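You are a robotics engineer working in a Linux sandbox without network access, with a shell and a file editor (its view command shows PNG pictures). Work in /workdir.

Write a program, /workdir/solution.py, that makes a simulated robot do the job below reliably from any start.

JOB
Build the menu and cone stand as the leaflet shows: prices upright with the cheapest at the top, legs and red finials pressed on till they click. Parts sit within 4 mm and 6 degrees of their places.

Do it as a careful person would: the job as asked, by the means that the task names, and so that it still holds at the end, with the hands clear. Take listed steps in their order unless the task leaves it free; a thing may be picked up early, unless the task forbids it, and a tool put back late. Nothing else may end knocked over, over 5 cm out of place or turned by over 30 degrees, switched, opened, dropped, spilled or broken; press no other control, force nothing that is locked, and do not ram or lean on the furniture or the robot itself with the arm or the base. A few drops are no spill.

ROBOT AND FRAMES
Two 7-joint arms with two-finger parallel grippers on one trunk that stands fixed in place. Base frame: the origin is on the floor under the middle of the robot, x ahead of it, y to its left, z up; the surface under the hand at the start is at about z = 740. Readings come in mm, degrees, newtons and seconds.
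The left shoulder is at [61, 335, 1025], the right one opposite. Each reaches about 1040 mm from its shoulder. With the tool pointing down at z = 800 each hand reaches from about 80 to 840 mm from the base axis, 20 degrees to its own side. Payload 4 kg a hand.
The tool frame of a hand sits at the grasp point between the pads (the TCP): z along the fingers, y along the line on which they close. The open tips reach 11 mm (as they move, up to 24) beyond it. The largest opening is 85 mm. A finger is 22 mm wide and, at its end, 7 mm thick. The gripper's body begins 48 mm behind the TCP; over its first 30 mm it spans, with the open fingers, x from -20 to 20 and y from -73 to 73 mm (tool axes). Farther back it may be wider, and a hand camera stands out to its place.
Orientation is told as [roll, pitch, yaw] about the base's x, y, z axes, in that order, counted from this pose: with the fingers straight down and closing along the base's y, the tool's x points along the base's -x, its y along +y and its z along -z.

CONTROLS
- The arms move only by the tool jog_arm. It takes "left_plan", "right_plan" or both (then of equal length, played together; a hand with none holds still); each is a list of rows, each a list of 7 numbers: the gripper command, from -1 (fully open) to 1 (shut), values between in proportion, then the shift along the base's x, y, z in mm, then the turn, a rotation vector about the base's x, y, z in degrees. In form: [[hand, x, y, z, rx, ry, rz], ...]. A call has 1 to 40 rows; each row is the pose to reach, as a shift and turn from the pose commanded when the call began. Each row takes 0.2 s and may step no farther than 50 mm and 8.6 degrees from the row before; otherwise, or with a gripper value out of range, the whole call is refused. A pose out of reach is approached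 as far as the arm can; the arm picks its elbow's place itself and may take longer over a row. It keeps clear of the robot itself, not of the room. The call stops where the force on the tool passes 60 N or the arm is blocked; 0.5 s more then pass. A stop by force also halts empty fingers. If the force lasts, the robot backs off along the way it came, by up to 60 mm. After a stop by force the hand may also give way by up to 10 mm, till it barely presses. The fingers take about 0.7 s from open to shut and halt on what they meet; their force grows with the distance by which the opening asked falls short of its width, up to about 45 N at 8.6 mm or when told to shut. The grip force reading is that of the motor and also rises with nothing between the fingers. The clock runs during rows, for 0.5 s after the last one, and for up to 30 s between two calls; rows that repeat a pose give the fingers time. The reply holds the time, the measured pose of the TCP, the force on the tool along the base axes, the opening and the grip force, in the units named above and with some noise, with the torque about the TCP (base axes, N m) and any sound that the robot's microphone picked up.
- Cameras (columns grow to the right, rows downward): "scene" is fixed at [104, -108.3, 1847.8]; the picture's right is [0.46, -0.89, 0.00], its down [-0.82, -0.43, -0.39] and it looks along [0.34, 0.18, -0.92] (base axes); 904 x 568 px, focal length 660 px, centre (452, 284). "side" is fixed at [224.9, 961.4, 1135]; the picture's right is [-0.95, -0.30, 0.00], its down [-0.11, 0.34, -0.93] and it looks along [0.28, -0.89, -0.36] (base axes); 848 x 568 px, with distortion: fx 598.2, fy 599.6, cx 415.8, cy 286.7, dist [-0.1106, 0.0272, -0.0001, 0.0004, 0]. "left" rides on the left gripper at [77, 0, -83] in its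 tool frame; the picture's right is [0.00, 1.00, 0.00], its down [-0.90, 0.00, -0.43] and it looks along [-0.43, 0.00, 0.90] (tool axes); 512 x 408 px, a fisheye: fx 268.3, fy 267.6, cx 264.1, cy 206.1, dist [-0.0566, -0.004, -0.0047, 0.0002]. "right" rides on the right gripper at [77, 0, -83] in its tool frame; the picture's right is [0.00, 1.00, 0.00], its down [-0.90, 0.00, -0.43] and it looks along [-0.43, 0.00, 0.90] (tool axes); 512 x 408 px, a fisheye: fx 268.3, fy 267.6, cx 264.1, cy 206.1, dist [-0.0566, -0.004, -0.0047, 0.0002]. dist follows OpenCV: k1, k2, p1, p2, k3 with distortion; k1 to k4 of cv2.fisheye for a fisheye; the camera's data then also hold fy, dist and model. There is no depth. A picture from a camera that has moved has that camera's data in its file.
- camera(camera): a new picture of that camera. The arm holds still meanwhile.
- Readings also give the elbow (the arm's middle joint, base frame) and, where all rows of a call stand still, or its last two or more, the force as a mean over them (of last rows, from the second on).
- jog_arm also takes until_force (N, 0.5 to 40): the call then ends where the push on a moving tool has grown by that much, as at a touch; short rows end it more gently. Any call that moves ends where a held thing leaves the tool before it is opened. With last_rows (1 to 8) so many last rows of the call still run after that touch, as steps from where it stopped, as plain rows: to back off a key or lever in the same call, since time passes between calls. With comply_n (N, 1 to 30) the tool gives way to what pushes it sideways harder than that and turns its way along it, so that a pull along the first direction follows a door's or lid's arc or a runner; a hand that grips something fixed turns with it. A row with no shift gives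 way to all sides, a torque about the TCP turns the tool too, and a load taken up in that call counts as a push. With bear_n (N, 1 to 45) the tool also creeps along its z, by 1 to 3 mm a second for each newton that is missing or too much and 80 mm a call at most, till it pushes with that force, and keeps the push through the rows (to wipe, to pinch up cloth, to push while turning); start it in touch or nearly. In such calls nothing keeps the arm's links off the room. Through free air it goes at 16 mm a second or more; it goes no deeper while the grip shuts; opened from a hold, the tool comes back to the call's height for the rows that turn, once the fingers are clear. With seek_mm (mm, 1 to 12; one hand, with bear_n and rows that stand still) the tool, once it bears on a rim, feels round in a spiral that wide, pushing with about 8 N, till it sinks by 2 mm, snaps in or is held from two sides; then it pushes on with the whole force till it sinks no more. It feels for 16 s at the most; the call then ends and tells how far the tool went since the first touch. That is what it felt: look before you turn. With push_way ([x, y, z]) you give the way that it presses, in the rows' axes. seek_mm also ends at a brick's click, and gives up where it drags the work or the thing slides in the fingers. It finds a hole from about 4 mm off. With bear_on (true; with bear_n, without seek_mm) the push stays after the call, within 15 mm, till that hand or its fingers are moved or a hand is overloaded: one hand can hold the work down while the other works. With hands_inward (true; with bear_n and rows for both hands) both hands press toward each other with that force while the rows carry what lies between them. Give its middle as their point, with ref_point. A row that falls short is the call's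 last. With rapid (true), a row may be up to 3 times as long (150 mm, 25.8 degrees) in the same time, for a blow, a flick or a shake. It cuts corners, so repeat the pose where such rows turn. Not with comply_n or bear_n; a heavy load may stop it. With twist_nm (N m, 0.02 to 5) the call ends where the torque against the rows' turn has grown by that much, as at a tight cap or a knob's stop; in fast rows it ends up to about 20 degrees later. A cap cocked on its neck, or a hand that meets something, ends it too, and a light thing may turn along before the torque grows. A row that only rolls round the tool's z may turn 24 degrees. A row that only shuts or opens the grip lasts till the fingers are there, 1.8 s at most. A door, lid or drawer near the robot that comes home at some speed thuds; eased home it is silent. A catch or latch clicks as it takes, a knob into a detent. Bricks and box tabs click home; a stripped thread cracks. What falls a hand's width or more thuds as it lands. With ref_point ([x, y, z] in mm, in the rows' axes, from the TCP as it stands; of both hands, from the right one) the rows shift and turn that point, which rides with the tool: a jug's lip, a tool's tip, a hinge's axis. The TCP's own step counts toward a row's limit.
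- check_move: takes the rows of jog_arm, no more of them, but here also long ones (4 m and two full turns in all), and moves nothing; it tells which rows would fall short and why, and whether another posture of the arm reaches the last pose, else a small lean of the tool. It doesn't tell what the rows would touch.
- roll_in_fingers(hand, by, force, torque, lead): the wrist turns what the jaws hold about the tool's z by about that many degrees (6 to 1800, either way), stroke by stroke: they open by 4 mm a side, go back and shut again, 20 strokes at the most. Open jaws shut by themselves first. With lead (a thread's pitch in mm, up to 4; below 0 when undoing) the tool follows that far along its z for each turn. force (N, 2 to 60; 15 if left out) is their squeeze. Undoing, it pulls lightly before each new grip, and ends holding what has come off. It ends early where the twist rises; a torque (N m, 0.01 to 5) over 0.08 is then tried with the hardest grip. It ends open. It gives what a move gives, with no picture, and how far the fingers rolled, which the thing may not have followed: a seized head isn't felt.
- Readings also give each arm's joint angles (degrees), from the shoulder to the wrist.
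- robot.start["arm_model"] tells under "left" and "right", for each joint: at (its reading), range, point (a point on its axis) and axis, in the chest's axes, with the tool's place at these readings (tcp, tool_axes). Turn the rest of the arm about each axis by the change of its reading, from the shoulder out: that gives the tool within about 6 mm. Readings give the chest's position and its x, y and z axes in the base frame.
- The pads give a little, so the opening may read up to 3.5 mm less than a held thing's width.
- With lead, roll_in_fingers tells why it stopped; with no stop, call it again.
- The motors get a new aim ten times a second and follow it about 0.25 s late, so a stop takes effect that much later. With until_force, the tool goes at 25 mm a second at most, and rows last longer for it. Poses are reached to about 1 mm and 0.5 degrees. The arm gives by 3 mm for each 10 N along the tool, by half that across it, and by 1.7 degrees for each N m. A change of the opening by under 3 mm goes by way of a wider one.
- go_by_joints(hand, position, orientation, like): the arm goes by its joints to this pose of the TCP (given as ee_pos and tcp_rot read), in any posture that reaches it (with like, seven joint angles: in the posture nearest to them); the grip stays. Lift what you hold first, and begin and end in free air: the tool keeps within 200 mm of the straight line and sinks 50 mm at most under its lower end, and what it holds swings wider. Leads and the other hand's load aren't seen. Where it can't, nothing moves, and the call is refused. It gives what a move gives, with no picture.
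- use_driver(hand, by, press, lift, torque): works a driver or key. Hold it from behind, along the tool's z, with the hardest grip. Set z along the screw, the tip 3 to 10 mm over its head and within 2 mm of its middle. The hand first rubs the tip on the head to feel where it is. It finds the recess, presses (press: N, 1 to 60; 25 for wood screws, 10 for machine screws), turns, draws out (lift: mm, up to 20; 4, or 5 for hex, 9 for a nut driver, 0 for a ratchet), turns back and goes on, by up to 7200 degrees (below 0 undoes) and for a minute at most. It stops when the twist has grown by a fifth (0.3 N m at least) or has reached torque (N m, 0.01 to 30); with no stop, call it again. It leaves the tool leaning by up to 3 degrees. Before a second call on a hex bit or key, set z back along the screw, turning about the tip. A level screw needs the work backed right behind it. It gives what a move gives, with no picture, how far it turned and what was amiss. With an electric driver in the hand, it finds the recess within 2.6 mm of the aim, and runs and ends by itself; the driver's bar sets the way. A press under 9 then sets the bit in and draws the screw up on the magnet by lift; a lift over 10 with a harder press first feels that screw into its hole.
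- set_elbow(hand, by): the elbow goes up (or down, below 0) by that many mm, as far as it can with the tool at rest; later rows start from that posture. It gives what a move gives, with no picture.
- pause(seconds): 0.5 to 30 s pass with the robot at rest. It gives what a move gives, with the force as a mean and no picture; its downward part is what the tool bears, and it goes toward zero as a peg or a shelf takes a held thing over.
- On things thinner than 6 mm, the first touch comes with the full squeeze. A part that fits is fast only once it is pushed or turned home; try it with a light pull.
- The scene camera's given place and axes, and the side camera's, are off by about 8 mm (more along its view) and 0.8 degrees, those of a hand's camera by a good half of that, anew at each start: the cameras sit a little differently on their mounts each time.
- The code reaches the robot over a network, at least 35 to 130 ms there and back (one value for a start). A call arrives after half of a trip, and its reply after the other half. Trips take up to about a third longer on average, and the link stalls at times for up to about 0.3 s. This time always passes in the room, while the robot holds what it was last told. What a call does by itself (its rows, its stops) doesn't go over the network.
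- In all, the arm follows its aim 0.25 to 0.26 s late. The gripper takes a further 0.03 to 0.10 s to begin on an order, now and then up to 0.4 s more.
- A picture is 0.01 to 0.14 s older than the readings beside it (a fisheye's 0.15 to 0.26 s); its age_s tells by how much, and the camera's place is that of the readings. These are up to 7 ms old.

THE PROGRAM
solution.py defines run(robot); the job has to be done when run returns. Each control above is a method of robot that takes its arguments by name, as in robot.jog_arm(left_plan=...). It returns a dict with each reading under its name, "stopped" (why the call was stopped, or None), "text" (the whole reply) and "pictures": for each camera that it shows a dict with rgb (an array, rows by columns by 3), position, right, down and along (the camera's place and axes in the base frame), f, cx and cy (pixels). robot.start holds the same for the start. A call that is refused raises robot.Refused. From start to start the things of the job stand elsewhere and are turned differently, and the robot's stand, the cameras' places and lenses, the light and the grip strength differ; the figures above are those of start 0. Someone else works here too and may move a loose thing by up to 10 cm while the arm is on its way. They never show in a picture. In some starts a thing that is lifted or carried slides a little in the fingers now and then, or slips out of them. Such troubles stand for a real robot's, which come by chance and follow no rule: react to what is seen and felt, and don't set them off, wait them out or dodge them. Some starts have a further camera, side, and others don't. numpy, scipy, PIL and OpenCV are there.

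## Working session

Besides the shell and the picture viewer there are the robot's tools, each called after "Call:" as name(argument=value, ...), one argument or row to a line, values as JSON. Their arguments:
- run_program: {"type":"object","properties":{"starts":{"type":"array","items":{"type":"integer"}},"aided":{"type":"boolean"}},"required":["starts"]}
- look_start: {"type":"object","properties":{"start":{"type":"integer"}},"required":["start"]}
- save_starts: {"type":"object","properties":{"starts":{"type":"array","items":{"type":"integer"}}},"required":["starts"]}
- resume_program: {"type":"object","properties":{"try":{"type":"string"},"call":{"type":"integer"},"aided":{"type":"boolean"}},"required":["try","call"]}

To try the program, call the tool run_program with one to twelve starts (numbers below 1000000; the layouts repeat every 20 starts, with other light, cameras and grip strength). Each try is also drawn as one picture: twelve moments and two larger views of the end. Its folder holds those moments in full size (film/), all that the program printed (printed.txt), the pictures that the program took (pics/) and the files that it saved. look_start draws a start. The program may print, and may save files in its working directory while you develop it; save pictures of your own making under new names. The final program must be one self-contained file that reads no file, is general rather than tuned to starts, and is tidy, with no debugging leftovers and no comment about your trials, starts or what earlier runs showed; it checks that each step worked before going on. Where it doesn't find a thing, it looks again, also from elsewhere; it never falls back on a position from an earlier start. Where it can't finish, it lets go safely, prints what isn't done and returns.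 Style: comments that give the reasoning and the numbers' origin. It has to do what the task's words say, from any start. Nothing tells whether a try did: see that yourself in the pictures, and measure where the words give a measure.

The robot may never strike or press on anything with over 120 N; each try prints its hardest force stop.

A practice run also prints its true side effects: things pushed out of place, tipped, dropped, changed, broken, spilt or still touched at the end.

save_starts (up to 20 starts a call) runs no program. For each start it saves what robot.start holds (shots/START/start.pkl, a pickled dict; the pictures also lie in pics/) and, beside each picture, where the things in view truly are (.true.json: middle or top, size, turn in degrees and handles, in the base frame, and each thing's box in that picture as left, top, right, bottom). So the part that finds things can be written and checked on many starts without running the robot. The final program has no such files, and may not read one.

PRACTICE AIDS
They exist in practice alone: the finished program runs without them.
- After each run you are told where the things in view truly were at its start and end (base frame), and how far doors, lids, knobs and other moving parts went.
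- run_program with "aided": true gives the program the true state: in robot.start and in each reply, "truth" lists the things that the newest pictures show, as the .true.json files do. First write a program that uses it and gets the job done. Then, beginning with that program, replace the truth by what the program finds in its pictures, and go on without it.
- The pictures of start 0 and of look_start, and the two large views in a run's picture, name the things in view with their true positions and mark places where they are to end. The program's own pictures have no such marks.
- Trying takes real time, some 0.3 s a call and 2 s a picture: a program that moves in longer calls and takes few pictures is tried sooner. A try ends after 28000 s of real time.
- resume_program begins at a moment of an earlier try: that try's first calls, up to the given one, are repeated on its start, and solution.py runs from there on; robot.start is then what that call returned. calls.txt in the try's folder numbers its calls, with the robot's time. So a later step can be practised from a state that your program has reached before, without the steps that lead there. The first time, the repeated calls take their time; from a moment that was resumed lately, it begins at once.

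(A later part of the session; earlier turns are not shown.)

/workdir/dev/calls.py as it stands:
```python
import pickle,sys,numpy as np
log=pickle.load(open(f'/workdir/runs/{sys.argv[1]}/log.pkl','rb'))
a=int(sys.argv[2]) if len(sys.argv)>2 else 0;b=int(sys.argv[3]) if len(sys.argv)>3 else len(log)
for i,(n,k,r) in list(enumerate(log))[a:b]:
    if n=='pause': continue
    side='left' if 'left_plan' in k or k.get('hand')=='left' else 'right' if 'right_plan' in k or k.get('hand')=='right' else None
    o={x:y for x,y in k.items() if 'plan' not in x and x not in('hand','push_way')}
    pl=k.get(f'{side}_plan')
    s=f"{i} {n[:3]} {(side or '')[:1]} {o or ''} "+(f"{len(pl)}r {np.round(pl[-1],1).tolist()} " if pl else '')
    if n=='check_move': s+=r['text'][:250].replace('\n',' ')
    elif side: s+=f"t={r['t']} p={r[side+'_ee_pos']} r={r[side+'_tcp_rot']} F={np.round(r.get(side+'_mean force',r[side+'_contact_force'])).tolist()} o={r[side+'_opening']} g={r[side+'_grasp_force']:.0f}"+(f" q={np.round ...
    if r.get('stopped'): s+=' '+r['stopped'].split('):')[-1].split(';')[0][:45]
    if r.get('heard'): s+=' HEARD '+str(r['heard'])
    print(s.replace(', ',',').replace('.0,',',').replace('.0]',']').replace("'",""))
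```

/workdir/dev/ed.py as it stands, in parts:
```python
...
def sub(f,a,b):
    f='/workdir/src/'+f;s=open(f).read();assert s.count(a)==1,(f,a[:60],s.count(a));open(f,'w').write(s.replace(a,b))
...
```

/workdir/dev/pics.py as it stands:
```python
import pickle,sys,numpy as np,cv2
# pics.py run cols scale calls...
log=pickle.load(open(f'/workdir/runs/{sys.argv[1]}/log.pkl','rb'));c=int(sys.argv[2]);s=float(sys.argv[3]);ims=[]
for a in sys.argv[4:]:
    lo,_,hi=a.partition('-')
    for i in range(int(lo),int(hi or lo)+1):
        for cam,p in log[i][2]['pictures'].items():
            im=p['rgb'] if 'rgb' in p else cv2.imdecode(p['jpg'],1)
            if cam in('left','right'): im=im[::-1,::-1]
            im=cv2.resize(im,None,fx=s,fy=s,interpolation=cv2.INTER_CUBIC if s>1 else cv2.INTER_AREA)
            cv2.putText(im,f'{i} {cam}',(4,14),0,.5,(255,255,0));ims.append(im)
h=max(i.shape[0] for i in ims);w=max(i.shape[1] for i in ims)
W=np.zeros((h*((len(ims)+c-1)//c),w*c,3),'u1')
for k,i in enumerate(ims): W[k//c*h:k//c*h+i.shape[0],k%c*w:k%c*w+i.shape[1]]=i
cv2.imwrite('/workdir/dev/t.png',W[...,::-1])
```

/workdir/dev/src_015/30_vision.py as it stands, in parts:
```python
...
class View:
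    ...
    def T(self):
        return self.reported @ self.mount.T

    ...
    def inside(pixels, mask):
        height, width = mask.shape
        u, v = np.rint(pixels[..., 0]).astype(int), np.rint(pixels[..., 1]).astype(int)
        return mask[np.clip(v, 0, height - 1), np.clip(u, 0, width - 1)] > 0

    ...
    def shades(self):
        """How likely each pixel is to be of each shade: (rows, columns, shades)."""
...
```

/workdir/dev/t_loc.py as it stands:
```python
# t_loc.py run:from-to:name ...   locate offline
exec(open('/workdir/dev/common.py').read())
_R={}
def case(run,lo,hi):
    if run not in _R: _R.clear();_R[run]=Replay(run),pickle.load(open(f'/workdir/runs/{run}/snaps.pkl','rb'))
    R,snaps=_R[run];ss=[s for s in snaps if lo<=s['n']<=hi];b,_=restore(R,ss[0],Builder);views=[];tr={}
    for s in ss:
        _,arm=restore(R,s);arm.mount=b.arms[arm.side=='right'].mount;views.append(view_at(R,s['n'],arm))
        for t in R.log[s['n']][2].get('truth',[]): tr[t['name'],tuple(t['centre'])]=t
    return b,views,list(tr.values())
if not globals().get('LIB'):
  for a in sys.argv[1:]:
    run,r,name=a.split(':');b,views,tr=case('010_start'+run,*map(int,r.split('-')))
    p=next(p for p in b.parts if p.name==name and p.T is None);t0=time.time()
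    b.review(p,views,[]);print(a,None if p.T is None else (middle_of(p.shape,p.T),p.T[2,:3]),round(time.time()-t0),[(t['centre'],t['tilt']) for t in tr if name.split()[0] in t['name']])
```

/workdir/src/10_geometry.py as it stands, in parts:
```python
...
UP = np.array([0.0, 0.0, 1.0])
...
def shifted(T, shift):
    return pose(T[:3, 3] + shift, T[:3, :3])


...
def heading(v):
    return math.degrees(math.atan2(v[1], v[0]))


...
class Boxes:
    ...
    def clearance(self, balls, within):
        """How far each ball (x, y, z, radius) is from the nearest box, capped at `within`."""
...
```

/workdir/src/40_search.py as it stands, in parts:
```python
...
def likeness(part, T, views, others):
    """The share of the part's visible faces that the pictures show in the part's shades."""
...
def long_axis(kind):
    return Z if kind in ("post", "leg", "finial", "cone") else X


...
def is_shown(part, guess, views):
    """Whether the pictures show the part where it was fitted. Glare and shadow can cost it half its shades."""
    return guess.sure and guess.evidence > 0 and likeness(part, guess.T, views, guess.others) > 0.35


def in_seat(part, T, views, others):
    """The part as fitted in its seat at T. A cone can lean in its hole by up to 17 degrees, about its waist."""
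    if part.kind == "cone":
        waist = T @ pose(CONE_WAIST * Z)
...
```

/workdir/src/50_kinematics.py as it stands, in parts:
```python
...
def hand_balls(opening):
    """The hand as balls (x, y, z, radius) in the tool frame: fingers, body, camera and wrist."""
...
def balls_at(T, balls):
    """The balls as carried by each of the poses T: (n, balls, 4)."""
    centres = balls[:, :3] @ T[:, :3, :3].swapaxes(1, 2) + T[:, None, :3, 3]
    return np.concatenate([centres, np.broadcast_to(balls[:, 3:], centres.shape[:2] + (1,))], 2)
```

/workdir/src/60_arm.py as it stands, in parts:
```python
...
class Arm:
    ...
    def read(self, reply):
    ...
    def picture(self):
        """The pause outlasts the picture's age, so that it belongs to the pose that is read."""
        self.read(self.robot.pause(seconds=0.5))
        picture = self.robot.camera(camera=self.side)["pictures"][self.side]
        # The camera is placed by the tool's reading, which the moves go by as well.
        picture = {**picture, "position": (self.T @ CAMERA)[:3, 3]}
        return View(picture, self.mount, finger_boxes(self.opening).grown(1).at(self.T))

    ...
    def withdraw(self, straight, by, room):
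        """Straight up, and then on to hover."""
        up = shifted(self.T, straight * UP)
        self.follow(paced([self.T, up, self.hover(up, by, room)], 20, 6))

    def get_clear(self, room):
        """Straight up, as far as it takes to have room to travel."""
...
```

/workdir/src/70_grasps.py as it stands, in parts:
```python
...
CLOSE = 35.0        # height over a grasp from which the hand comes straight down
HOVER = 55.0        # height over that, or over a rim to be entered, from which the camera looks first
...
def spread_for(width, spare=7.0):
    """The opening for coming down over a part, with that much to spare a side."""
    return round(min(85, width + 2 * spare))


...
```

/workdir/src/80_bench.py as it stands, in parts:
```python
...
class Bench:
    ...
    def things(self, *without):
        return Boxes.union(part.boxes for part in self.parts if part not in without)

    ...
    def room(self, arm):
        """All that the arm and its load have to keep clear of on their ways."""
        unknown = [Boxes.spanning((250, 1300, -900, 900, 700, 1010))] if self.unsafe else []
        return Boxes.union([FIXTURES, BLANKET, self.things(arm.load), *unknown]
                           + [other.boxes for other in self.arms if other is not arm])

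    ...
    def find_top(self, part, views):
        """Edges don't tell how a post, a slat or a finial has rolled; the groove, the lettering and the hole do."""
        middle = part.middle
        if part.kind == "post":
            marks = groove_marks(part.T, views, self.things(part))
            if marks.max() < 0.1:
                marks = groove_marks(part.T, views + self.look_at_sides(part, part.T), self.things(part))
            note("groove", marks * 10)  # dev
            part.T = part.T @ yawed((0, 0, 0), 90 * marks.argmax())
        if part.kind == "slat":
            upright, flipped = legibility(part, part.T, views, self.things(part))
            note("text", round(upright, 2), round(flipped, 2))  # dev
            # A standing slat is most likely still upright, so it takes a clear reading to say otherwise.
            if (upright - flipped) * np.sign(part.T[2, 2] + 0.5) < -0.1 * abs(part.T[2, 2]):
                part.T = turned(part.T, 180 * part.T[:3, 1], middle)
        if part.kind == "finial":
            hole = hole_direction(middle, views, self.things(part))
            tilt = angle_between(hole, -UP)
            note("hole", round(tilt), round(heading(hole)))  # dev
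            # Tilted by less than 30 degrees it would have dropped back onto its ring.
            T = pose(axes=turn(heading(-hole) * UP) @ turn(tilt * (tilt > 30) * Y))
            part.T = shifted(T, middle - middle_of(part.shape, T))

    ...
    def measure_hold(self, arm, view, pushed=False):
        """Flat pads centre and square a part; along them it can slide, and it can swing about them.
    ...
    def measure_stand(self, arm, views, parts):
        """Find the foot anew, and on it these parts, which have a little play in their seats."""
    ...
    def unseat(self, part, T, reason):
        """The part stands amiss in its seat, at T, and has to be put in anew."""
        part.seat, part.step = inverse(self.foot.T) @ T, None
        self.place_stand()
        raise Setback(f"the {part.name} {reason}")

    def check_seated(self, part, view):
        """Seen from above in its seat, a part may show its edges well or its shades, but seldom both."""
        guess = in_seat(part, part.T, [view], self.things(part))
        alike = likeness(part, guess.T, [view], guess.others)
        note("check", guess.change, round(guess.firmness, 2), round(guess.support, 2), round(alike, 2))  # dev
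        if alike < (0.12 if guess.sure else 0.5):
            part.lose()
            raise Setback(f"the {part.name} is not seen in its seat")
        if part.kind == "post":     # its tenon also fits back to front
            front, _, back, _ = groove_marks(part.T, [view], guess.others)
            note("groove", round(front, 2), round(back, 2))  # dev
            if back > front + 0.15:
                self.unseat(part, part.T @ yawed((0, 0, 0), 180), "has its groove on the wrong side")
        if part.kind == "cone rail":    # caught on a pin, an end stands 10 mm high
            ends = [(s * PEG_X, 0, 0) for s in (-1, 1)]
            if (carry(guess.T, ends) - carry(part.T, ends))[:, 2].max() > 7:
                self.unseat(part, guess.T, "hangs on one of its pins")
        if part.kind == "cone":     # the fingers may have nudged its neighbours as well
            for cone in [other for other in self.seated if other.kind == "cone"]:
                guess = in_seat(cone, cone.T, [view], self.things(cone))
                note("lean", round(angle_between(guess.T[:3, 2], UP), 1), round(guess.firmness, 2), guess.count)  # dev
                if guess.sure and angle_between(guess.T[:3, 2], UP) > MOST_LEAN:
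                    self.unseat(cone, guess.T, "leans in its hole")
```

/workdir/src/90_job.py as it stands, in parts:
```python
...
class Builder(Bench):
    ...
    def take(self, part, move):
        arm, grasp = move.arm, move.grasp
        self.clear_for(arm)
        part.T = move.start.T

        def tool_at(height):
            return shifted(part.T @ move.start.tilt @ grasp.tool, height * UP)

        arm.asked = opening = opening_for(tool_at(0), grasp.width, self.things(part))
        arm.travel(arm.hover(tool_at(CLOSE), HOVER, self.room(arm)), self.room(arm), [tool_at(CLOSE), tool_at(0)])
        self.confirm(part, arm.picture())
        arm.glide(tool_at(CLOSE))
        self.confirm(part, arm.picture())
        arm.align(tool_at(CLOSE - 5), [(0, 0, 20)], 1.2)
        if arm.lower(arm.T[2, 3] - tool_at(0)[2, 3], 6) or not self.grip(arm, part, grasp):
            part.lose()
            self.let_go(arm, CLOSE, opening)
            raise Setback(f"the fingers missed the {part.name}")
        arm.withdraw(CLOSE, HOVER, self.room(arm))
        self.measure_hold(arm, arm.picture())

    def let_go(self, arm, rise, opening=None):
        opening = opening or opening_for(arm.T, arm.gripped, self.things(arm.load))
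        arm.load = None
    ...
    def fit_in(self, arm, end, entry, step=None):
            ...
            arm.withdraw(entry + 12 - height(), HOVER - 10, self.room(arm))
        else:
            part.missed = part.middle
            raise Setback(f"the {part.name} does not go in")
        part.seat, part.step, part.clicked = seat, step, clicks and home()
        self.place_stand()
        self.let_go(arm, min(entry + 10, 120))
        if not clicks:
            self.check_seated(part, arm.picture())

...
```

```bash
cd /workdir; grep -h "\] seat " runs/01[67]_*/notes.txt | sed 's/\[[-0-9. ]*\] f/ f/' | cut -c1-60 | awk '{printf "%s | ", $0} NR%3==0{print ""}'; echo; python3 dev/pics.py 017_start85 4 0.8 632 637 641 645
```

```text
[195] seat finial  f0.08 s0.09 n120 0.011981234211476002 | [663] seat leg  f0.56 s0.72 n280 0.6353803059685413 | [800] seat cone rail  f0.38 s0.70 n1658 0.7235433637056355 | 
[874] seat cone  f0.51 s0.59 n292 0.6086053576360122 | [918] seat cone  f0.60 s0.69 n283 0.5896728502721843 | [110] seat post  f0.19 s0.57 n659 0.7612933228487601 | 
[365] seat trough  f0.55 s0.90 n464 0.6033960349389295 | [406] seat cone rail  f0.41 s0.74 n1630 0.7289504036908881 | [481] seat cone  f0.18 s0.46 n282 0.6232535225145335 | 
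[559] seat cone  f0.37 s0.58 n288 0.5923323013415892 | [171] seat top rail  f0.15 s0.30 n988 0.6263727664014608 | [293] seat finial  f0.15 s0.41 n117 0.9118499573742541 | 
[562] seat cone rail  f0.62 s0.83 n1426 0.6783587113319443 | [640] seat cone  f0.22 s0.41 n267 0.6345923632610939 | [822] seat cone  f0.26 s0.32 n268 0.6207046406953283 | 
[253] seat leg  f0.64 s0.77 n280 0.6181727763569196 | [356] seat trough  f0.72 s0.81 n439 0.6077922077922079 | [401] seat cone rail  f0.39 s0.69 n1428 0.7292669278119756 | 
[475] seat cone  f0.22 s0.34 n266 0.42474095329188594 | [750] seat cone  f0.25 s0.39 n263 0.5344362745098039 | [173] seat top rail  f0.56 s0.61 n1213 0.7624984187223278 | 
[274] seat leg  f0.46 s0.73 n271 0.662249882888309 | [377] seat trough  f0.83 s0.93 n462 0.6609691566090391 | [493] seat cone  f0.52 s0.61 n292 0.577172659345068 | 
[538] seat cone  f0.45 s0.60 n283 0.5553487883088892 | [109] seat post  f0.38 s0.63 n580 0.8112688536953243 | [187] seat top rail  f0.43 s0.53 n1150 0.7946615782778437 | 
[392] seat trough  f0.81 s0.88 n441 0.6492825062986087 | [464] seat cone  f0.54 s0.58 n272 0.6283451842275372 | [514] seat cone  f0.60 s0.68 n243 0.4710417500333467 | 
[479] seat cone  f0.55 s0.59 n274 0.5157309506080913 | [525] seat cone  f0.54 s0.63 n270 0.5850089620335669 | [610] seat cone  f0.58 s0.65 n266 0.5103954430934385 | 
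[428] seat cone  f0.44 s0.53 n284 0.5489820808706257 | [450] seat cone  f0.37 s0.47 n271 0.4813241660300484 | [495] seat cone  f0.36 s0.47 n272 0.5467074691148136 | 
[540] seat cone  f0.45 s0.56 n293 0.5580494136188755 | [649] seat cone  f0.35 s0.50 n258 0.3131287297527707 | [908] seat cone  f0.42 s0.49 n262 0.5079682937004589 | 
[388] seat cone  f0.51 s0.64 n293 0.5003998651057474 | [428] seat cone  f0.53 s0.61 n278 0.35358439672165154 | [471] seat cone  f0.57 s0.64 n274 0.5040339052287582 | 
[498] seat cone  f0.63 s0.71 n305 0.6027526395173454 | [539] seat cone  f0.53 s0.63 n261 0.5011651037226484 | [608] seat cone  f0.62 s0.71 n297 0.5790362953692116 | 
```

View /workdir/dev/t.png

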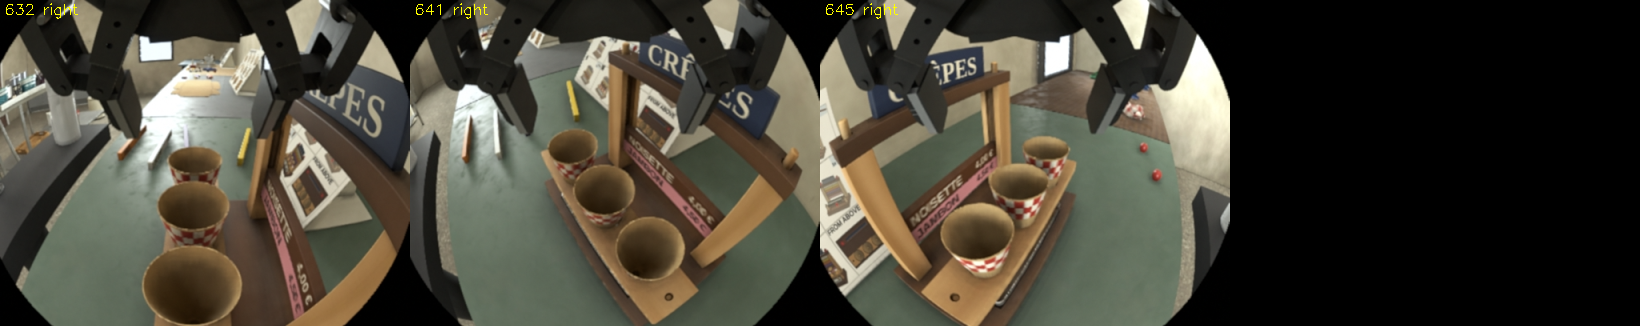

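```bash
cd /workdir; cat dev/ed.py; python3 - <<'E'
import sys;sys.path.insert(0,'dev');from ed import *
sub('src/80_bench.py','if (upright - flipped) * np.sign(part.T[2, 2] + 0.5) < -0.1 * abs(part.T[2, 2]):','if upright - flipped < -0.1 * part.T[2, 2]:')
sub('src/90_job.py','''        arm.withdraw(CLOSE, HOVER, self.room(arm))
        self.measure_hold(arm, arm.picture())

    def let_go''','''        arm.withdraw(CLOSE, HOVER, self.room(arm))
        arm.get_clear(self.room(arm))       # from between the posts, a move aside would drag the stand along
        self.measure_hold(arm, arm.picture())

    def let_go''')
sub('src/40_search.py','''    """Whether the pictures show the part where it was fitted. Glare and shadow can cost it half its shades."""
    return guess.sure and guess.evidence > 0 and likeness(part, guess.T, views, guess.others) > 0.35
''','''    """Whether the pictures show the part where it was fitted.

    Glare and shadow can cost it half its shades, and a standing cone shows mostly its dark inside.
    """
    least = 0.15 if part.kind == "cone" and guess.T[2, 2] > 0.9 else 0.35
    return guess.sure and guess.evidence > 0 and likeness(part, guess.T, views, guess.others) > least
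''')
sub('src/80_bench.py','''    def check_seated(self, part, view):
        """Seen from above in its seat, a part may show its edges well or its shades, but seldom both."""
        guess''','''    def check_seated(self, arm, part):
        """Seen from above in its seat, a part may show its edges well or its shades, but seldom both."""
        view = arm.picture()
        if part.kind == "trough":       # with the foot from the same picture, the camera's errors cancel
            self.measure_stand(arm, [view], [])
        guess''')
sub('src/80_bench.py','''        if part.kind == "cone rail":    # caught''','''        if part.kind == "trough" and abs(guess.change[1]) > 2:      # the recess leaves it 1.5 mm of play
            self.unseat(part, guess.T, "stands on the rim of its recess")
        if part.kind == "cone rail":    # caught''')
sub('src/90_job.py','self.check_seated(part, arm.picture())','self.check_seated(arm, part)')
E
grep -n check_seated dev/*.py src/*; cat src/70_grasps.py
```

```text
import re
def sub(f,a,b):
    f='/workdir/src/'+f;s=open(f).read();assert s.count(a)==1,(f,a[:60],s.count(a));open(f,'w').write(s.replace(a,b))
def cut(f,a,z,b):
    """replace from the start of a up to (not including) z"""
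    f='/workdir/src/'+f;s=open(f).read();assert s.count(a)==1,(f,a,s.count(a));i=s.index(a);j=s.index(z,i+1) if z else len(s);open(f,'w').write(s[:i]+b+s[j:])
dev/t_dry.py:34:Bench.check_seated=lambda *a:None;is_shown=lambda *a:True
src/80_bench.py:342:    def check_seated(self, part, view):
src/90_job.py:323:            self.check_seated(part, arm.picture())
# ======================================================================
# Choosing an arm and a grasp
# ======================================================================

Grasp = collections.namedtuple("Grasp", "tool width cost")      # tool: its pose in the part's frame
Stance = collections.namedtuple("Stance", "T tilt cost")        # the hand treats a part at T as if at T @ tilt
Move = collections.namedtuple("Move", "cost arm grasp start end")
Meeting = collections.namedtuple("Meeting", "cost move taker grasp T")      # T: the part's pose as it changes hands

CLOSE = 35.0        # height over a grasp from which the hand comes straight down
HOVER = 55.0        # height over that, or over a rim to be entered, from which the camera looks first

# A long part can only be taken from straight across, which limits the reach. But it may be rolled
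# a little: by the pads as they shut on it, and in its seat by the play there. Each degree
# brings the wrist 5.5 mm nearer.
TAKING_TILTS = {"slat": (5, 10), "post": (5, 10), "top rail": (6,), "cone rail": (5,), "trough": (4,)}
SETTING_TILTS = {"slat": (2, 3.5), "top rail": (3,), "cone rail": (2,)}


def straddle(contact, face, closing, width, depth, lean, cost=0.0):
    """The pads on `contact`, come in over `face`, their lowest corner `depth` beyond the contact.

    The hand leans about the closing line; a positive lean brings its camera over the fingers.
    """
    along = -turn(lean * closing) @ face
    axes = np.c_[np.cross(closing, along), closing, along]
    cos, sin = math.cos(math.radians(lean)), abs(math.sin(math.radians(lean)))
    # A leaning pad (22 mm wide) takes the part nearer to its lower side.
    aside = 4 * min(1, abs(lean) / 45)
    from_tip = min(18, (depth - (11 - aside) * sin) / cos)
    on_pad = np.array([-aside * np.sign(lean), 0, tip_reach(width) - from_tip])
    return Grasp(pose(np.array(contact, float) - axes @ on_pad, axes), width, cost)


@functools.lru_cache(None)
def grasps_of(kind):
    """Grasps up to the part's symmetry. Fingertips stay 2.5 mm or more above what the part stands on."""
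    leans = range(-40, 56, 8)

    def long_part(height, width, depth, places, end, faces=(Z,), leans=leans):
        # With these closing lines the camera is on the part's -x side. From about 12 degrees
        # of lean it sees the end there, if that is no more than 85 mm from the pads.
        return [straddle((x, 0, height), face, np.cross(face, X), width, depth, lean,
                         (x / 60) ** 2 + ((lean - 20) / 45) ** 2 + max(0, end + x - 80 - lean) / 12)
                for face in faces for x in places for lean in leans]

    # The grasps over other faces than the top are for parts that have fallen.
    slight = (-16, 0, 16)
    if kind == "slat":
        found = long_part(13, 12, 10, range(-54, 37, 9), 96)
        found += long_part(11, SLAT_HEIGHT, 3.5, (-70, -50, -30), 96, (Y, -Y), slight)
        found += long_part(9, 12, 10, (-70, -50, -30), 96, (-Z,), slight)
    elif kind == "top rail":
        found = long_part(44, 10.4, 16, range(-50, 21, 10), 112)
        found += long_part(28, 56, 12, (-60, -45, -30), 112, (Y, -Y), slight)
    elif kind == "cone rail":
        found = long_part(9, 56, 6.5, (-45, -34, -23, 0), 120)
        # With a finger in each of two holes the hand can lean across the rail, and so reach farther.
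        found += [straddle((x, 0, 9), Z, X, 40, 6.5, lean, 2 + (lean / 24) ** 2)
                  for x in (-CONE_HOLE_X / 2, CONE_HOLE_X / 2) for lean in (8, 16, 24)]
    elif kind == "trough":
        found = long_part(13, 48, 6, (-30, -15, 0), 90)
    elif kind == "post":
        found = []
        for face in (X, Y, -X, -Y):
            closing = np.cross(face, Z)
            found += [straddle((0, 0, z), face, closing, 30, 12.5, lean, ((lean - 45) / 25) ** 2 + (z - 135) / 40)
                      for z in (135, 150, 163) for lean in range(25, 71, 5)]
            found += [straddle((0, 0, 162), Z, closing, 30, 10, lean, 0.3 + ((lean - 20) / 30) ** 2)
                      for lean in (-20, -10, 0, 10, 20)]
            found += [straddle((0, 0, 75), face, closing, 30, 12.5, lean, 2) for lean in slight]
    elif kind == "leg":
        found = [straddle((0, 0, 36), Z, Y, 24, 12, lean, ((lean - 5) / 30) ** 2) for lean in leans]
        found += [straddle((0, 0, 30), -X, Y, 24, 9.5, lean, 1.5) for lean in range(-16, 65, 16)]
    elif kind == "finial":
        found = [straddle((0, 0, 12.5), Z, Y, 25.6, 10, lean, ((lean - 5) / 30) ** 2) for lean in leans]
        found += [straddle((0, 0, 12.5), turn(-lean * Y) @ Z, Y, 25.6, 4, 0, 1.5) for lean in range(40, 330, 14)]
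    else:
        found = [straddle((0, 0, 96), -X, Y, 54, 10, lean, ((lean - 50) / 30) ** 2) for lean in range(-21, 76, 6)]
        # Where cones have rolled together, there is still room beside their narrow halves.
        found += [straddle((0, 0, 62), -X, Y, 39, 8, lean, 4) for lean in (-11, 5, 20)]
    body = hand_balls(85)
    body = body[body[:, 3] > 10]
    return [g for g in found if SHAPES[kind].solid.clearance(balls_at(g.tool[None], body)[0], 9).min() > 4]


def likenesses(kind, T):
    """The poses that cannot be told from T."""
    count = {"post": 1, "leg": 24, "finial": 24, "cone": 24}.get(kind, 2)
    return np.array([T @ yawed((0, 0, 0), yaw) for yaw in np.arange(count) * 360 / count])


def spread_for(width, spare=7.0):
    """The opening for coming down over a part, with that much to spare a side."""
    return round(min(85, width + 2 * spare))


def opening_for(tool, width, room):
    """The opening that shares a narrow gap evenly between the part and what stands beside it."""
    def margin(spare):
        hand = balls_at(shifted(tool, 8 * UP)[None], hand_balls(spread_for(width, spare)))[0]
        return min(spare, room.clearance(hand, 8).min())
    return spread_for(width, max((7, 6, 5, 4, 3), key=margin))


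def stances(kind, T, taking=False, setting=False):
    found = []
    for like in likenesses(kind, T):
        found.append(Stance(like, np.eye(4), 0.0))
        if kind == "cone" and taking and like[2, 2] > 0.9:      # leaning in its hole, it is righted a little by the pads
            found.append(Stance(like, turned(np.eye(4), 5 * unit(np.cross(Z, like[2, :3])), CONE_WAIST * Z), 1.0))
        if abs(like[2, :3] @ long_axis(kind)) > 0.3:
            continue
        for angle in (TAKING_TILTS if taking else SETTING_TILTS if setting else {}).get(kind, ()):
            # When taking, the lower finger still has to clear the table.
            lift = taking * (spread_for(grasps_of(kind)[0].width) / 2 + 7.5) * math.sin(math.radians(angle))
            about = taking * middle_of(SHAPES[kind], np.eye(4))
            found += [Stance(like, shifted(turned(np.eye(4), s * angle * long_axis(kind), about), lift * like[2, :3]),
                             0.4 + angle / 8) for s in (-1, 1)]
    return found


def descents(chain, tools, hand, rise, room):
    """What it costs to come straight down to each tool pose: the joints' strain, and the want of room."""
    low, low_strain = chain.postures(tools)
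    high, high_strain = chain.postures(tools + pose(rise * UP) - np.eye(4))
    strain = np.where(abs(high - low)[..., 4:].max(2) < 70, (low_strain + high_strain) / 2, np.inf)
    cost = strain.min(1)
    easy = np.isfinite(cost)
    if easy.any():
        q = low[np.arange(len(low)), strain.argmin(1)][easy]
        balls = np.concatenate([balls_at(tools[easy], hand), link_balls(chain.forward(q)[1])], 1)
        # The fingertips are meant to come close to what lies below, so the room at the sides
        # is judged a little higher up.
        below, beside = (room.clearance((balls + [0, 0, up, 0]).reshape(-1, 4), 10).reshape(len(q), -1).min(1)
                         for up in (0, 8))
        cost[easy] += np.where((below > 0.8) & (beside > 3), ((10 - beside) / 3.5) ** 2, np.inf)
    return cost


def efforts(arm, places, grasps, rise, room):
    """What it costs that arm to come straight down, from `rise` above, to each grasp of each stance.

    Returns an array (stances, grasps); infinite where the joints or the room forbid it.
    """
    cost = np.full(len(places) * len(grasps), np.inf)
    if len(cost):
        poses = np.array([place.T @ place.tilt for place in places])
        tools = (poses[:, None] @ np.array([g.tool for g in grasps])[None]).reshape(-1, 4, 4)
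        widths = np.tile([g.width for g in grasps], len(places))
        for width in set(widths):
            hand = hand_balls(spread_for(width, 4) if width else 0).copy()
            hand[hand[:, 3] > 10, 3] += 3       # the body's shape is less well known than the fingers'
            lowest = (tools[:, 2, :3] @ hand[:, :3].T - hand[:, 3]).min(1) + tools[:, 2, 3]
            tried = np.flatnonzero((widths == width) & (tools[:, 2, 2] < -0.17) & (lowest > TABLE_Z))
            for first in range(0, len(tried), 500):
                some = tried[first:first + 500]
                cost[some] = descents(arm.chain, tools[some], hand, rise, room)
    return cost.reshape(len(places), len(grasps)) + np.array([place.cost for place in places])[:, None]


def moves_between(arms, kind, starts, ends, rise, room):
    """The ways to carry a part from one of these stances to one of those in a single grasp."""
    moves = []
    for arm in arms:
        taking = efforts(arm, starts, grasps_of(kind), CLOSE, room)
        usable = np.flatnonzero(np.isfinite(taking.min(0)))
        grasps, taking = [grasps_of(kind)[i] for i in usable], taking[:, usable]
        setting = efforts(arm, ends, grasps, rise, room)
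        moves += [Move(taking[:, i].min() + setting[:, i].min() + grasp.cost, arm, grasp,
                       starts[taking[:, i].argmin()], ends[setting[:, i].argmin()]) for i, grasp in enumerate(grasps)]
    return [move for move in moves if np.isfinite(move.cost)]


def link_costs(arms, kind, places, rise, spots, room):
    """For each of many spots, about what the easiest move between it and one of those stances costs."""
    grasps = grasps_of(kind)
    on_spots = [stance for spot in spots for stance in stances(kind, spot)]
    best = np.full(len(spots), np.inf)
    for arm in arms:
        there = efforts(arm, places, grasps, rise, room).min(0) + [g.cost for g in grasps]
        order = [i for i in np.argsort(there) if np.isfinite(there[i])]
        order = order[:3] + order[3::len(order) // 8 + 1]       # the best grasps, and a spread of the rest
        if order:
            here = efforts(arm, on_spots, [grasps[i] for i in order], CLOSE, room) + there[order]
            best = np.minimum(best, here.reshape(len(spots), -1).min(1))
    return best


def backed(tool, by):
    """The tool drawn back along its own length."""
    return tool @ pose(-by * Z)


def meetings(giver, taker, kind, starts, room, dice):
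    """Ways to take a fallen part with one hand and pass it to the other, which gets it by its top.

    No single grasp can right a long part that has rolled over: one finger would end up under it.
    """
    grasps = grasps_of(kind)
    taking = efforts(giver, starts, grasps, CLOSE, room)
    firsts = [Move(taking[:, i].min() + grasps[i].cost, giver, grasps[i], starts[taking[:, i].argmin()], None)
              for i in np.flatnonzero(np.isfinite(taking.min(0)))]
    seconds = [grasp._replace(tool=like @ grasp.tool) for like in likenesses(kind, np.eye(4))
               for grasp in grasps if grasp.tool[2, 2] < -0.85]
    spread = spread_for(seconds[0].width)
    coming = balls_at(np.array([backed(grasp.tool, by) for grasp in seconds for by in (0, 25, 50)]), hand_balls(spread))
    # Somewhere before the chest, above the stand, and turned any way.
    airs = np.array(list(map(pose, dice.uniform((380, -200, 1020), (620, 200, 1200), (600, 3)),
                             Rotation.from_quat(dice.normal(size=(600, 4))).as_matrix())))

    def reaching(arm, tool):
        """For each pose in the air: the strain of coming up to the part, and the joints' points there."""
        q, strain = arm.chain.easiest(airs @ tool)
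        strain = strain + arm.chain.easiest(airs @ backed(tool, CLOSE + HOVER))[1] + 1 + (airs @ tool)[:, 2, 2]
        joints = arm.chain.forward(q)[1]
        balls = np.concatenate([balls_at(airs @ backed(tool, 30), hand_balls(85)[::3]), link_balls(joints)], 1)
        free = room.clearance(balls.reshape(-1, 4), 60).reshape(len(airs), -1).min(1) > 55
        return np.where(free, strain, np.inf), joints

    found = []
    for first in sorted(firsts, key=lambda move: move.cost)[:6]:
        hand = hand_boxes(spread_for(first.grasp.width)).at(first.grasp.tool)
        apart = hand.clearance(coming.reshape(-1, 4), 30).reshape(len(seconds), -1).min(1)
        costs = np.where(apart > 15, [grasp.cost for grasp in seconds] + (30 - apart) / 10, np.inf)
        giving, giver_joints = reaching(giver, first.grasp.tool)
        for i in np.argsort(costs)[:2]:
            getting, taker_joints = reaching(taker, seconds[i].tool)
            total = first.cost + costs[i] + giving + getting
            for j in np.argsort(total)[:5]:
                other = Boxes.union([link_boxes(giver_joints[j]), hand.at(airs[j])])
                if np.isfinite(total[j]) and other.clearance(link_balls(taker_joints[j][None])[0], 50).min() > 40:
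                    found.append(Meeting(total[j], first, taker, seconds[i], airs[j]))
    return found


def touches(boxes, place, cost=0.0):
    """Poses of the shut hand, as grasps in the base frame, with its lowest edge 3 mm over the boxes' top at a place."""
    above = place + 300 * UP
    depth = boxes.depths(above, -UP[None])[0]
    found = []
    for yaw, lean in itertools.product(range(0, 360, 30), (-40, -25, -12, 0, 12, 25, 40) if depth < 600 else ()):
        axes = turn(yaw * UP) @ turn(lean * Y) @ TOOL_DOWN
        edge = np.array([-10 * np.sign(lean), 0, tip_reach(0)])
        found.append(Grasp(pose(above - (depth - 3) * UP - axes @ edge, axes), 0, cost + abs(lean) / 25))
    return found


def drags(arms, part, others, table):
    """Ways to drag a part by its top toward more room and easier reach; its stances are shifts of the base frame."""
    skin = carry(part.T, part.shape.skin) + 4 * UP
    solid = Boxes.union([TRUNK, others])

    def room_at(shift):
        return solid.clearance(as_balls(skin + shift), 60)

    def worth(shift):
        place = part.middle + shift
        return room_at(shift).mean() - 0.2 * math.hypot(place[0] - 480, max(abs(place[1]) - 300, 0))

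    shifts = [shift for shift in (45 * level(azimuth) for azimuth in range(0, 360, 30))
              if min(room_at(share * shift).min() for share in (0.15, 0.4, 0.7, 1)) > min(room_at(0).min(), 2) - 1
              and on_cloth(table, skin + shift, 0).mean() >= on_cloth(table, skin, 0).mean()]
    length = np.ptp(part.shape.skin, axis=0).max() * part.T[:3, :3] @ long_axis(part.kind)
    # A touch 3.5 mm toward the open side leaves the fingers room beside a wall.
    tips = [tip for along in (0, -0.2, 0.2) for tip in touches(
        part.boxes, part.middle + along * length + 3.5 * unit(sum(shifts, 0 * UP)), 8 * abs(along))]
    places = [Stance(pose(shift), np.eye(4), 0.0) for shift in [0 * UP] + shifts]
    gains = [(worth(shift) - worth(0)) / 3 for shift in shifts]
    moves = []
    for arm in arms:
        cost = efforts(arm, places, tips, CLOSE, Boxes.union([FIXTURES, others]))
        moves += [Move(cost[0, j] + cost[i + 1, j] + tip.cost - gain, arm, tip, places[0], places[i + 1])
                  for i, gain in enumerate(gains) for j, tip in enumerate(tips)]
    return [move for move in moves if np.isfinite(move.cost)]

Traceback (most recent call last):
  File "<stdin>", line 2, in <module>
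  File "/workdir/dev/ed.py", line 3, in sub
    f='/workdir/src/'+f;s=open(f).read();assert s.count(a)==1,(f,a[:60],s.count(a));open(f,'w').write(s.replace(a,b))
                          ~~~~^^^
FileNotFoundError: [Errno 2] No such file or directory: '/workdir/src/src/80_bench.py'
```

```bash
cd /workdir; python3 - <<'E'
import sys;sys.path.insert(0,'dev');from ed import *
sub('80_bench.py','if (upright - flipped) * np.sign(part.T[2, 2] + 0.5) < -0.1 * abs(part.T[2, 2]):','if upright - flipped < -0.1 * part.T[2, 2]:')
sub('90_job.py','''        arm.withdraw(CLOSE, HOVER, self.room(arm))
        self.measure_hold(arm, arm.picture())

    def let_go''','''        arm.withdraw(CLOSE, HOVER, self.room(arm))
        arm.get_clear(self.room(arm))       # from between the posts, a move aside would drag the stand along
        self.measure_hold(arm, arm.picture())

    def let_go''')
sub('40_search.py','''    """Whether the pictures show the part where it was fitted. Glare and shadow can cost it half its shades."""
    return guess.sure and guess.evidence > 0 and likeness(part, guess.T, views, guess.others) > 0.35
''','''    """Whether the pictures show the part where it was fitted.

    Glare and shadow can cost it half its shades, and a standing cone shows mostly its dark inside.
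    """
    least = 0.15 if part.kind == "cone" and guess.T[2, 2] > 0.9 else 0.35
    return guess.sure and guess.evidence > 0 and likeness(part, guess.T, views, guess.others) > least
''')
sub('80_bench.py','''    def check_seated(self, part, view):
        """Seen from above in its seat, a part may show its edges well or its shades, but seldom both."""
        guess''','''    def check_seated(self, arm, part):
        """Seen from above in its seat, a part may show its edges well or its shades, but seldom both."""
        view = arm.picture()
        if part.kind == "trough":       # with the foot from the same picture, the camera's errors cancel
            self.measure_stand(arm, [view], [])
        guess''')
sub('80_bench.py','''        if part.kind == "cone rail":    # caught''','''        if part.kind == "trough" and abs(guess.change[1]) > 2:      # the recess leaves it 1.5 mm of play
            self.unseat(part, guess.T, "stands on the rim of its recess")
        if part.kind == "cone rail":    # caught''')
sub('90_job.py','self.check_seated(part, arm.picture())','self.check_seated(arm, part)')
E
grep -B8 -A3 "missed the post" runs/017_start81/notes.txt | grep -v "  try\|  flip"| cut -c1-140; python3 dev/calls.py 017_start81 92 104 | cut -c1-170;  python3 dev/tr.py 017_start81 post 60 200 | cut -c1-120
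```

```text
[55] == post install 0.0
[87] in True al 1.8 h 1.0 1.0 0 0 stand ['0.77'] [-0.1  0.1 -0. ]
[91] check [ 0.6  0.9  0.7  0.1  0.  -0.7] 0.57 0.81 0.45
[91] groove 0.34 0.0
[91] == post install 0.3
[103] SETBACK the fingers missed the post
--
[136] look for post 260 [ 548.6 -530.7  761.5] (array([ 546. , -527.1,  755.1]), array([ 1.,  0., -0.]))
[136] groove [ 2.6 -2.4  0.  -2.4]
[136] == post install 0.2
[148] SETBACK the fingers missed the post
92 che r  8r [-0,-148.9,-380.3,-241.2,-94.7,0.8,0.4] every row is in reach
93 jog r  23r [-0,-148.9,-380.3,-151.2,-94.7,0.8,0.4] t=152.8 p=[546.6,-476.8,855.1] r=[0.1,50.2,89.8] F=[0,1,-0] o=44.3 g=0
94 set r {by: 17.047166012777325} t=154.1 p=[546.6,-476.1,854.9] r=[-0.1,50.2,89.7] F=[0,-0,-0] o=44.3 g=0
96 cam  {camera: right} 
97 jog r  4r [-0,-0.8,1.5,-53.5,0.2,-0,-0] t=156.8 p=[546.1,-474.9,801] r=[0,49.7,89.7] F=[0,0,0] o=44.3 g=0
99 cam  {camera: right} 
100 jog r  2r [-0,-0.6,0.5,-5.4,-0.3,0.1,0] t=159.2 p=[545.8,-473.7,796.2] r=[-0.1,50.2,89.6] F=[-0,-0,0] o=44.3 g=0
101 jog r {until_force: 6} 14r [-0,0,0,-30.1,0,0,0] t=162.6 p=[545.4,-474.3,771.6] r=[0,50.2,89.7] F=[0,-0,-0] o=44.3 g=0  the force on the tool changed by as much as 
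102 jog r  3r [-0,0,0,0,0,0,0] t=163.8 p=[544.3,-474.6,772] r=[0,50.2,89.7] F=[0,-0,0] o=44.3 g=0
103 jog r  7r [-0,0,0,90,0,0,0] t=165.8 p=[543.9,-474.9,861.1] r=[-0.1,50.1,89.6] F=[1,0,-0] o=44.3 g=0
63 [([625.0, -480.0, 755.0], 90), ([547.0, -527.0, 755.0], 90)]
73 [([624.0, -480.0, 845.0], 90), ([547.0, -527.0, 755.0], 90)]
77 [([695.0, -84.0, 943.0], 0), ([547.0, -527.0, 755.0], 90)]
80 [([696.0, -82.0, 902.0], 0), ([547.0, -527.0, 755.0], 90)]
91 [([695.0, -83.0, 864.0], 0), ([547.0, -527.0, 755.0], 90)]
195 [([695.0, -83.0, 864.0], 0), ([545.0, -528.0, 845.0], 90)]
199 [([695.0, -83.0, 864.0], 0), ([692.0, -293.0, 944.0], 7)]
```

```bash
cd /workdir; python3 dev/calls.py 017_start81 137 200 | grep -v " che \| cam \| set " | cut -c1-150 | sed -n '1,7p;19,30p'; awk '{n=substr($1,2)+0} n>=148&&n<=200' runs/017_start81/notes.txt | grep -v "  try" | cut -c1-120; python3 dev/pics.py 017_start81 3 1 96 99 190
```

```text
137 jog r  3r [-0,0,0,0,0,0,0] t=225.9 p=[548.2,-584.6,907.9] r=[-0.1,-30.6,89.9] F=[-0,-0,-0] o=44.3 g=0
139 jog r  17r [-0,-1.8,109.5,-51.7,-80.6,0.5,-0.3] t=230.1 p=[546.4,-475.3,857] r=[0.4,50.3,90.1] F=[-0,-0,-0] o=44.3 g=0
142 jog r  4r [-0,-0.7,0.7,-55.9,0.2,-0.3,0] t=232.8 p=[546.3,-473.8,799.8] r=[-0.2,49.9,89.4] F=[-0,0,0] o=44.3 g=0
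145 jog r  2r [-0,-1,-0.6,-4.1,-0.2,0.2,0.2] t=235.1 p=[544.9,-474.8,796.3] r=[-0.3,49.8,89.3] F=[-0,1,0] o=44.3 g=0
146 jog r {until_force: 6} 14r [-0,0,0,-30.1,0,0,0] t=238.4 p=[544,-474.7,772.1] r=[0.1,50,89.6] F=[-0,-1,1] o=44.3 g=0  the force on the tool changed
147 jog r  3r [-0,0,0,0,0,0,0] t=239.6 p=[544.1,-474.7,772.1] r=[0,50,89.5] F=[-0,0,1] o=44.3 g=0
148 jog r  7r [-0,0,0,90,0,0,0] t=241.6 p=[545.4,-474,862.4] r=[-0.1,49.9,89.4] F=[-0,-0,0] o=44.3 g=0
190 jog r  2r [0,-0.6,0.7,-6.3,0.3,-0.1,-0.1] t=319.7 p=[546.1,-474.5,795.6] r=[-0.3,50,89.6] F=[-0,-0,-0] o=42.1 g=0
191 jog r {until_force: 6} 14r [0,0,0,-29.6,0,0,0] t=323.1 p=[545.6,-475.5,764.9] r=[-0.2,50,89.7] F=[0,1,0] o=42.1 g=0
192 jog r  3r [1,0,0,0,0,0,0] t=324.7 p=[545.6,-474.6,765.1] r=[-0.3,50,89.7] F=[-0,0,0] o=30.1 g=40
193 jog r  7r [1,0,0,90,0,0,0] t=326.7 p=[545.5,-475,856.2] r=[-0.3,49.8,89.6] F=[0,0,-1] o=30.1 g=39
197 jog r  28r [1,141.2,192.1,141.5,-5.8,122.9,124.4] t=334.4 p=[686.4,-283.2,996.2] r=[8.5,-38.9,-96.7] F=[0,0,-2] o=30.1 g=40
[148] SETBACK the fingers missed the post
[180] look for post 260 [ 548.7 -526.6  762.3] (array([ 546.3, -528.4,  755. ]), array([ 1.,  0., -0.]))
[180] groove [ 2.6 -2.3 -0.7 -2.5]
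[180] == post install 0.4
```

View /workdir/dev/t.png

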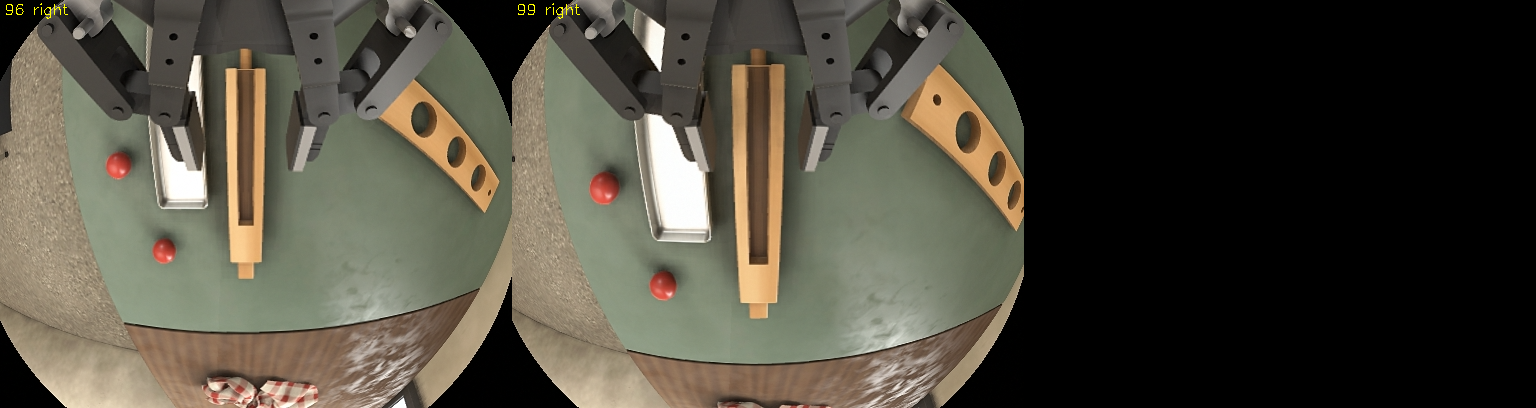

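```bash
cd /workdir; export OMP_NUM_THREADS=1 OPENBLAS_NUM_THREADS=1; sed -n '/^@functools.lru_cache(None)\ndef hand_balls/,$p' src/20_shapes.py; grep -n -A16 "def hand_balls" src/*.py | cut -d- -f3-; cat > dev/t_x.py <<'E'
LIB=1
exec(open('/workdir/dev/t_loc.py').read())
b,views,tr=case('017_start81',99,99)
for p in b.parts:
    if p.kind in('post','trough'): print(p.name,p.middle,heading(p.T[:3,:3]@long_axis(p.kind)))
print([(t['name'],t['centre'],t.get('turn'),t.get('size')) for t in tr if 'trough' in t['name'] or 'post' in t['name']])
arm=b.arms[1];p=[p for p in b.parts if p.kind=='post' and p.seat is None][0]
tool=shifted(arm.T,[0,0,766-arm.T[2,3]])
for sp in (7,6,5,4,3):
    hand=balls_at(shifted(tool,8*UP)[None],hand_balls(spread_for(30,sp)))[0];c=b.things(p).clearance(hand,8);print(sp,c.min(),hand[c.argmin()])
E
python3 dev/t_x.py
```

```text
src/50_kinematics.py:104:def hand_balls(opening):
    """The hand as balls (x, y, z, radius) in the tool frame: fingers, body, camera and wrist."""
    fingers = finger_boxes(opening)
    fingers = Boxes(fingers.centres[:-1], fingers.axes[:-1], fingers.halves[:-1]).grown(-2).skin(13)
    return np.concatenate([
        as_balls(fingers, 2.0),
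        [(0, y, -68, 20) for y in (-15, 15)],
        [(0, 0, z, 41) for z in (-100, -125)],
        [(0, 0, z, 48) for z in range(-160, -320, -30)],
        [(84, 0, -96, 25), (55, 0, -120, 16)],
        [(-38, y, z, 16) for y in (-8, 8) for z in (-97, -113)],
        [(48, y, -168, 30) for y in (-28, 0, 28)]])


def link_balls(points):
    """Balls along the forearm and the upper arm, for joint points (n, 7, 3)."""
    share = np.linspace(0, 1, 8)[None, :, None]
post [693.55 -82.75 863.96] 59.79407038364693
post [ 545.49 -526.48  755.  ] 89.79081149472442
trough [ 486.9  -475.95  748.22] 89.96077561310912
[('grooved post', [695.0, -83.0, 864.0], None, [30.0, 30.0, 232.0]), ('grooved post', [547.0, -527.0, 755.0], None, [30.0, 30.0, 232.0]), ('steel drip trough', [487.0, -475.0, 748.0], None, [180.0, 48.0, 17.0])]
7 5.671178556614535 [ 518.57 -484.05  754.28    2.  ]
6 6.670236396013095 [ 519.57 -484.29  754.08    2.  ]
5 7.669354875735451 [ 520.57 -484.51  753.9     2.  ]
4 8.0 [ 570.69 -459.06  775.78    2.  ]
3 8.0 [ 569.69 -459.24  775.62    2.  ]
```

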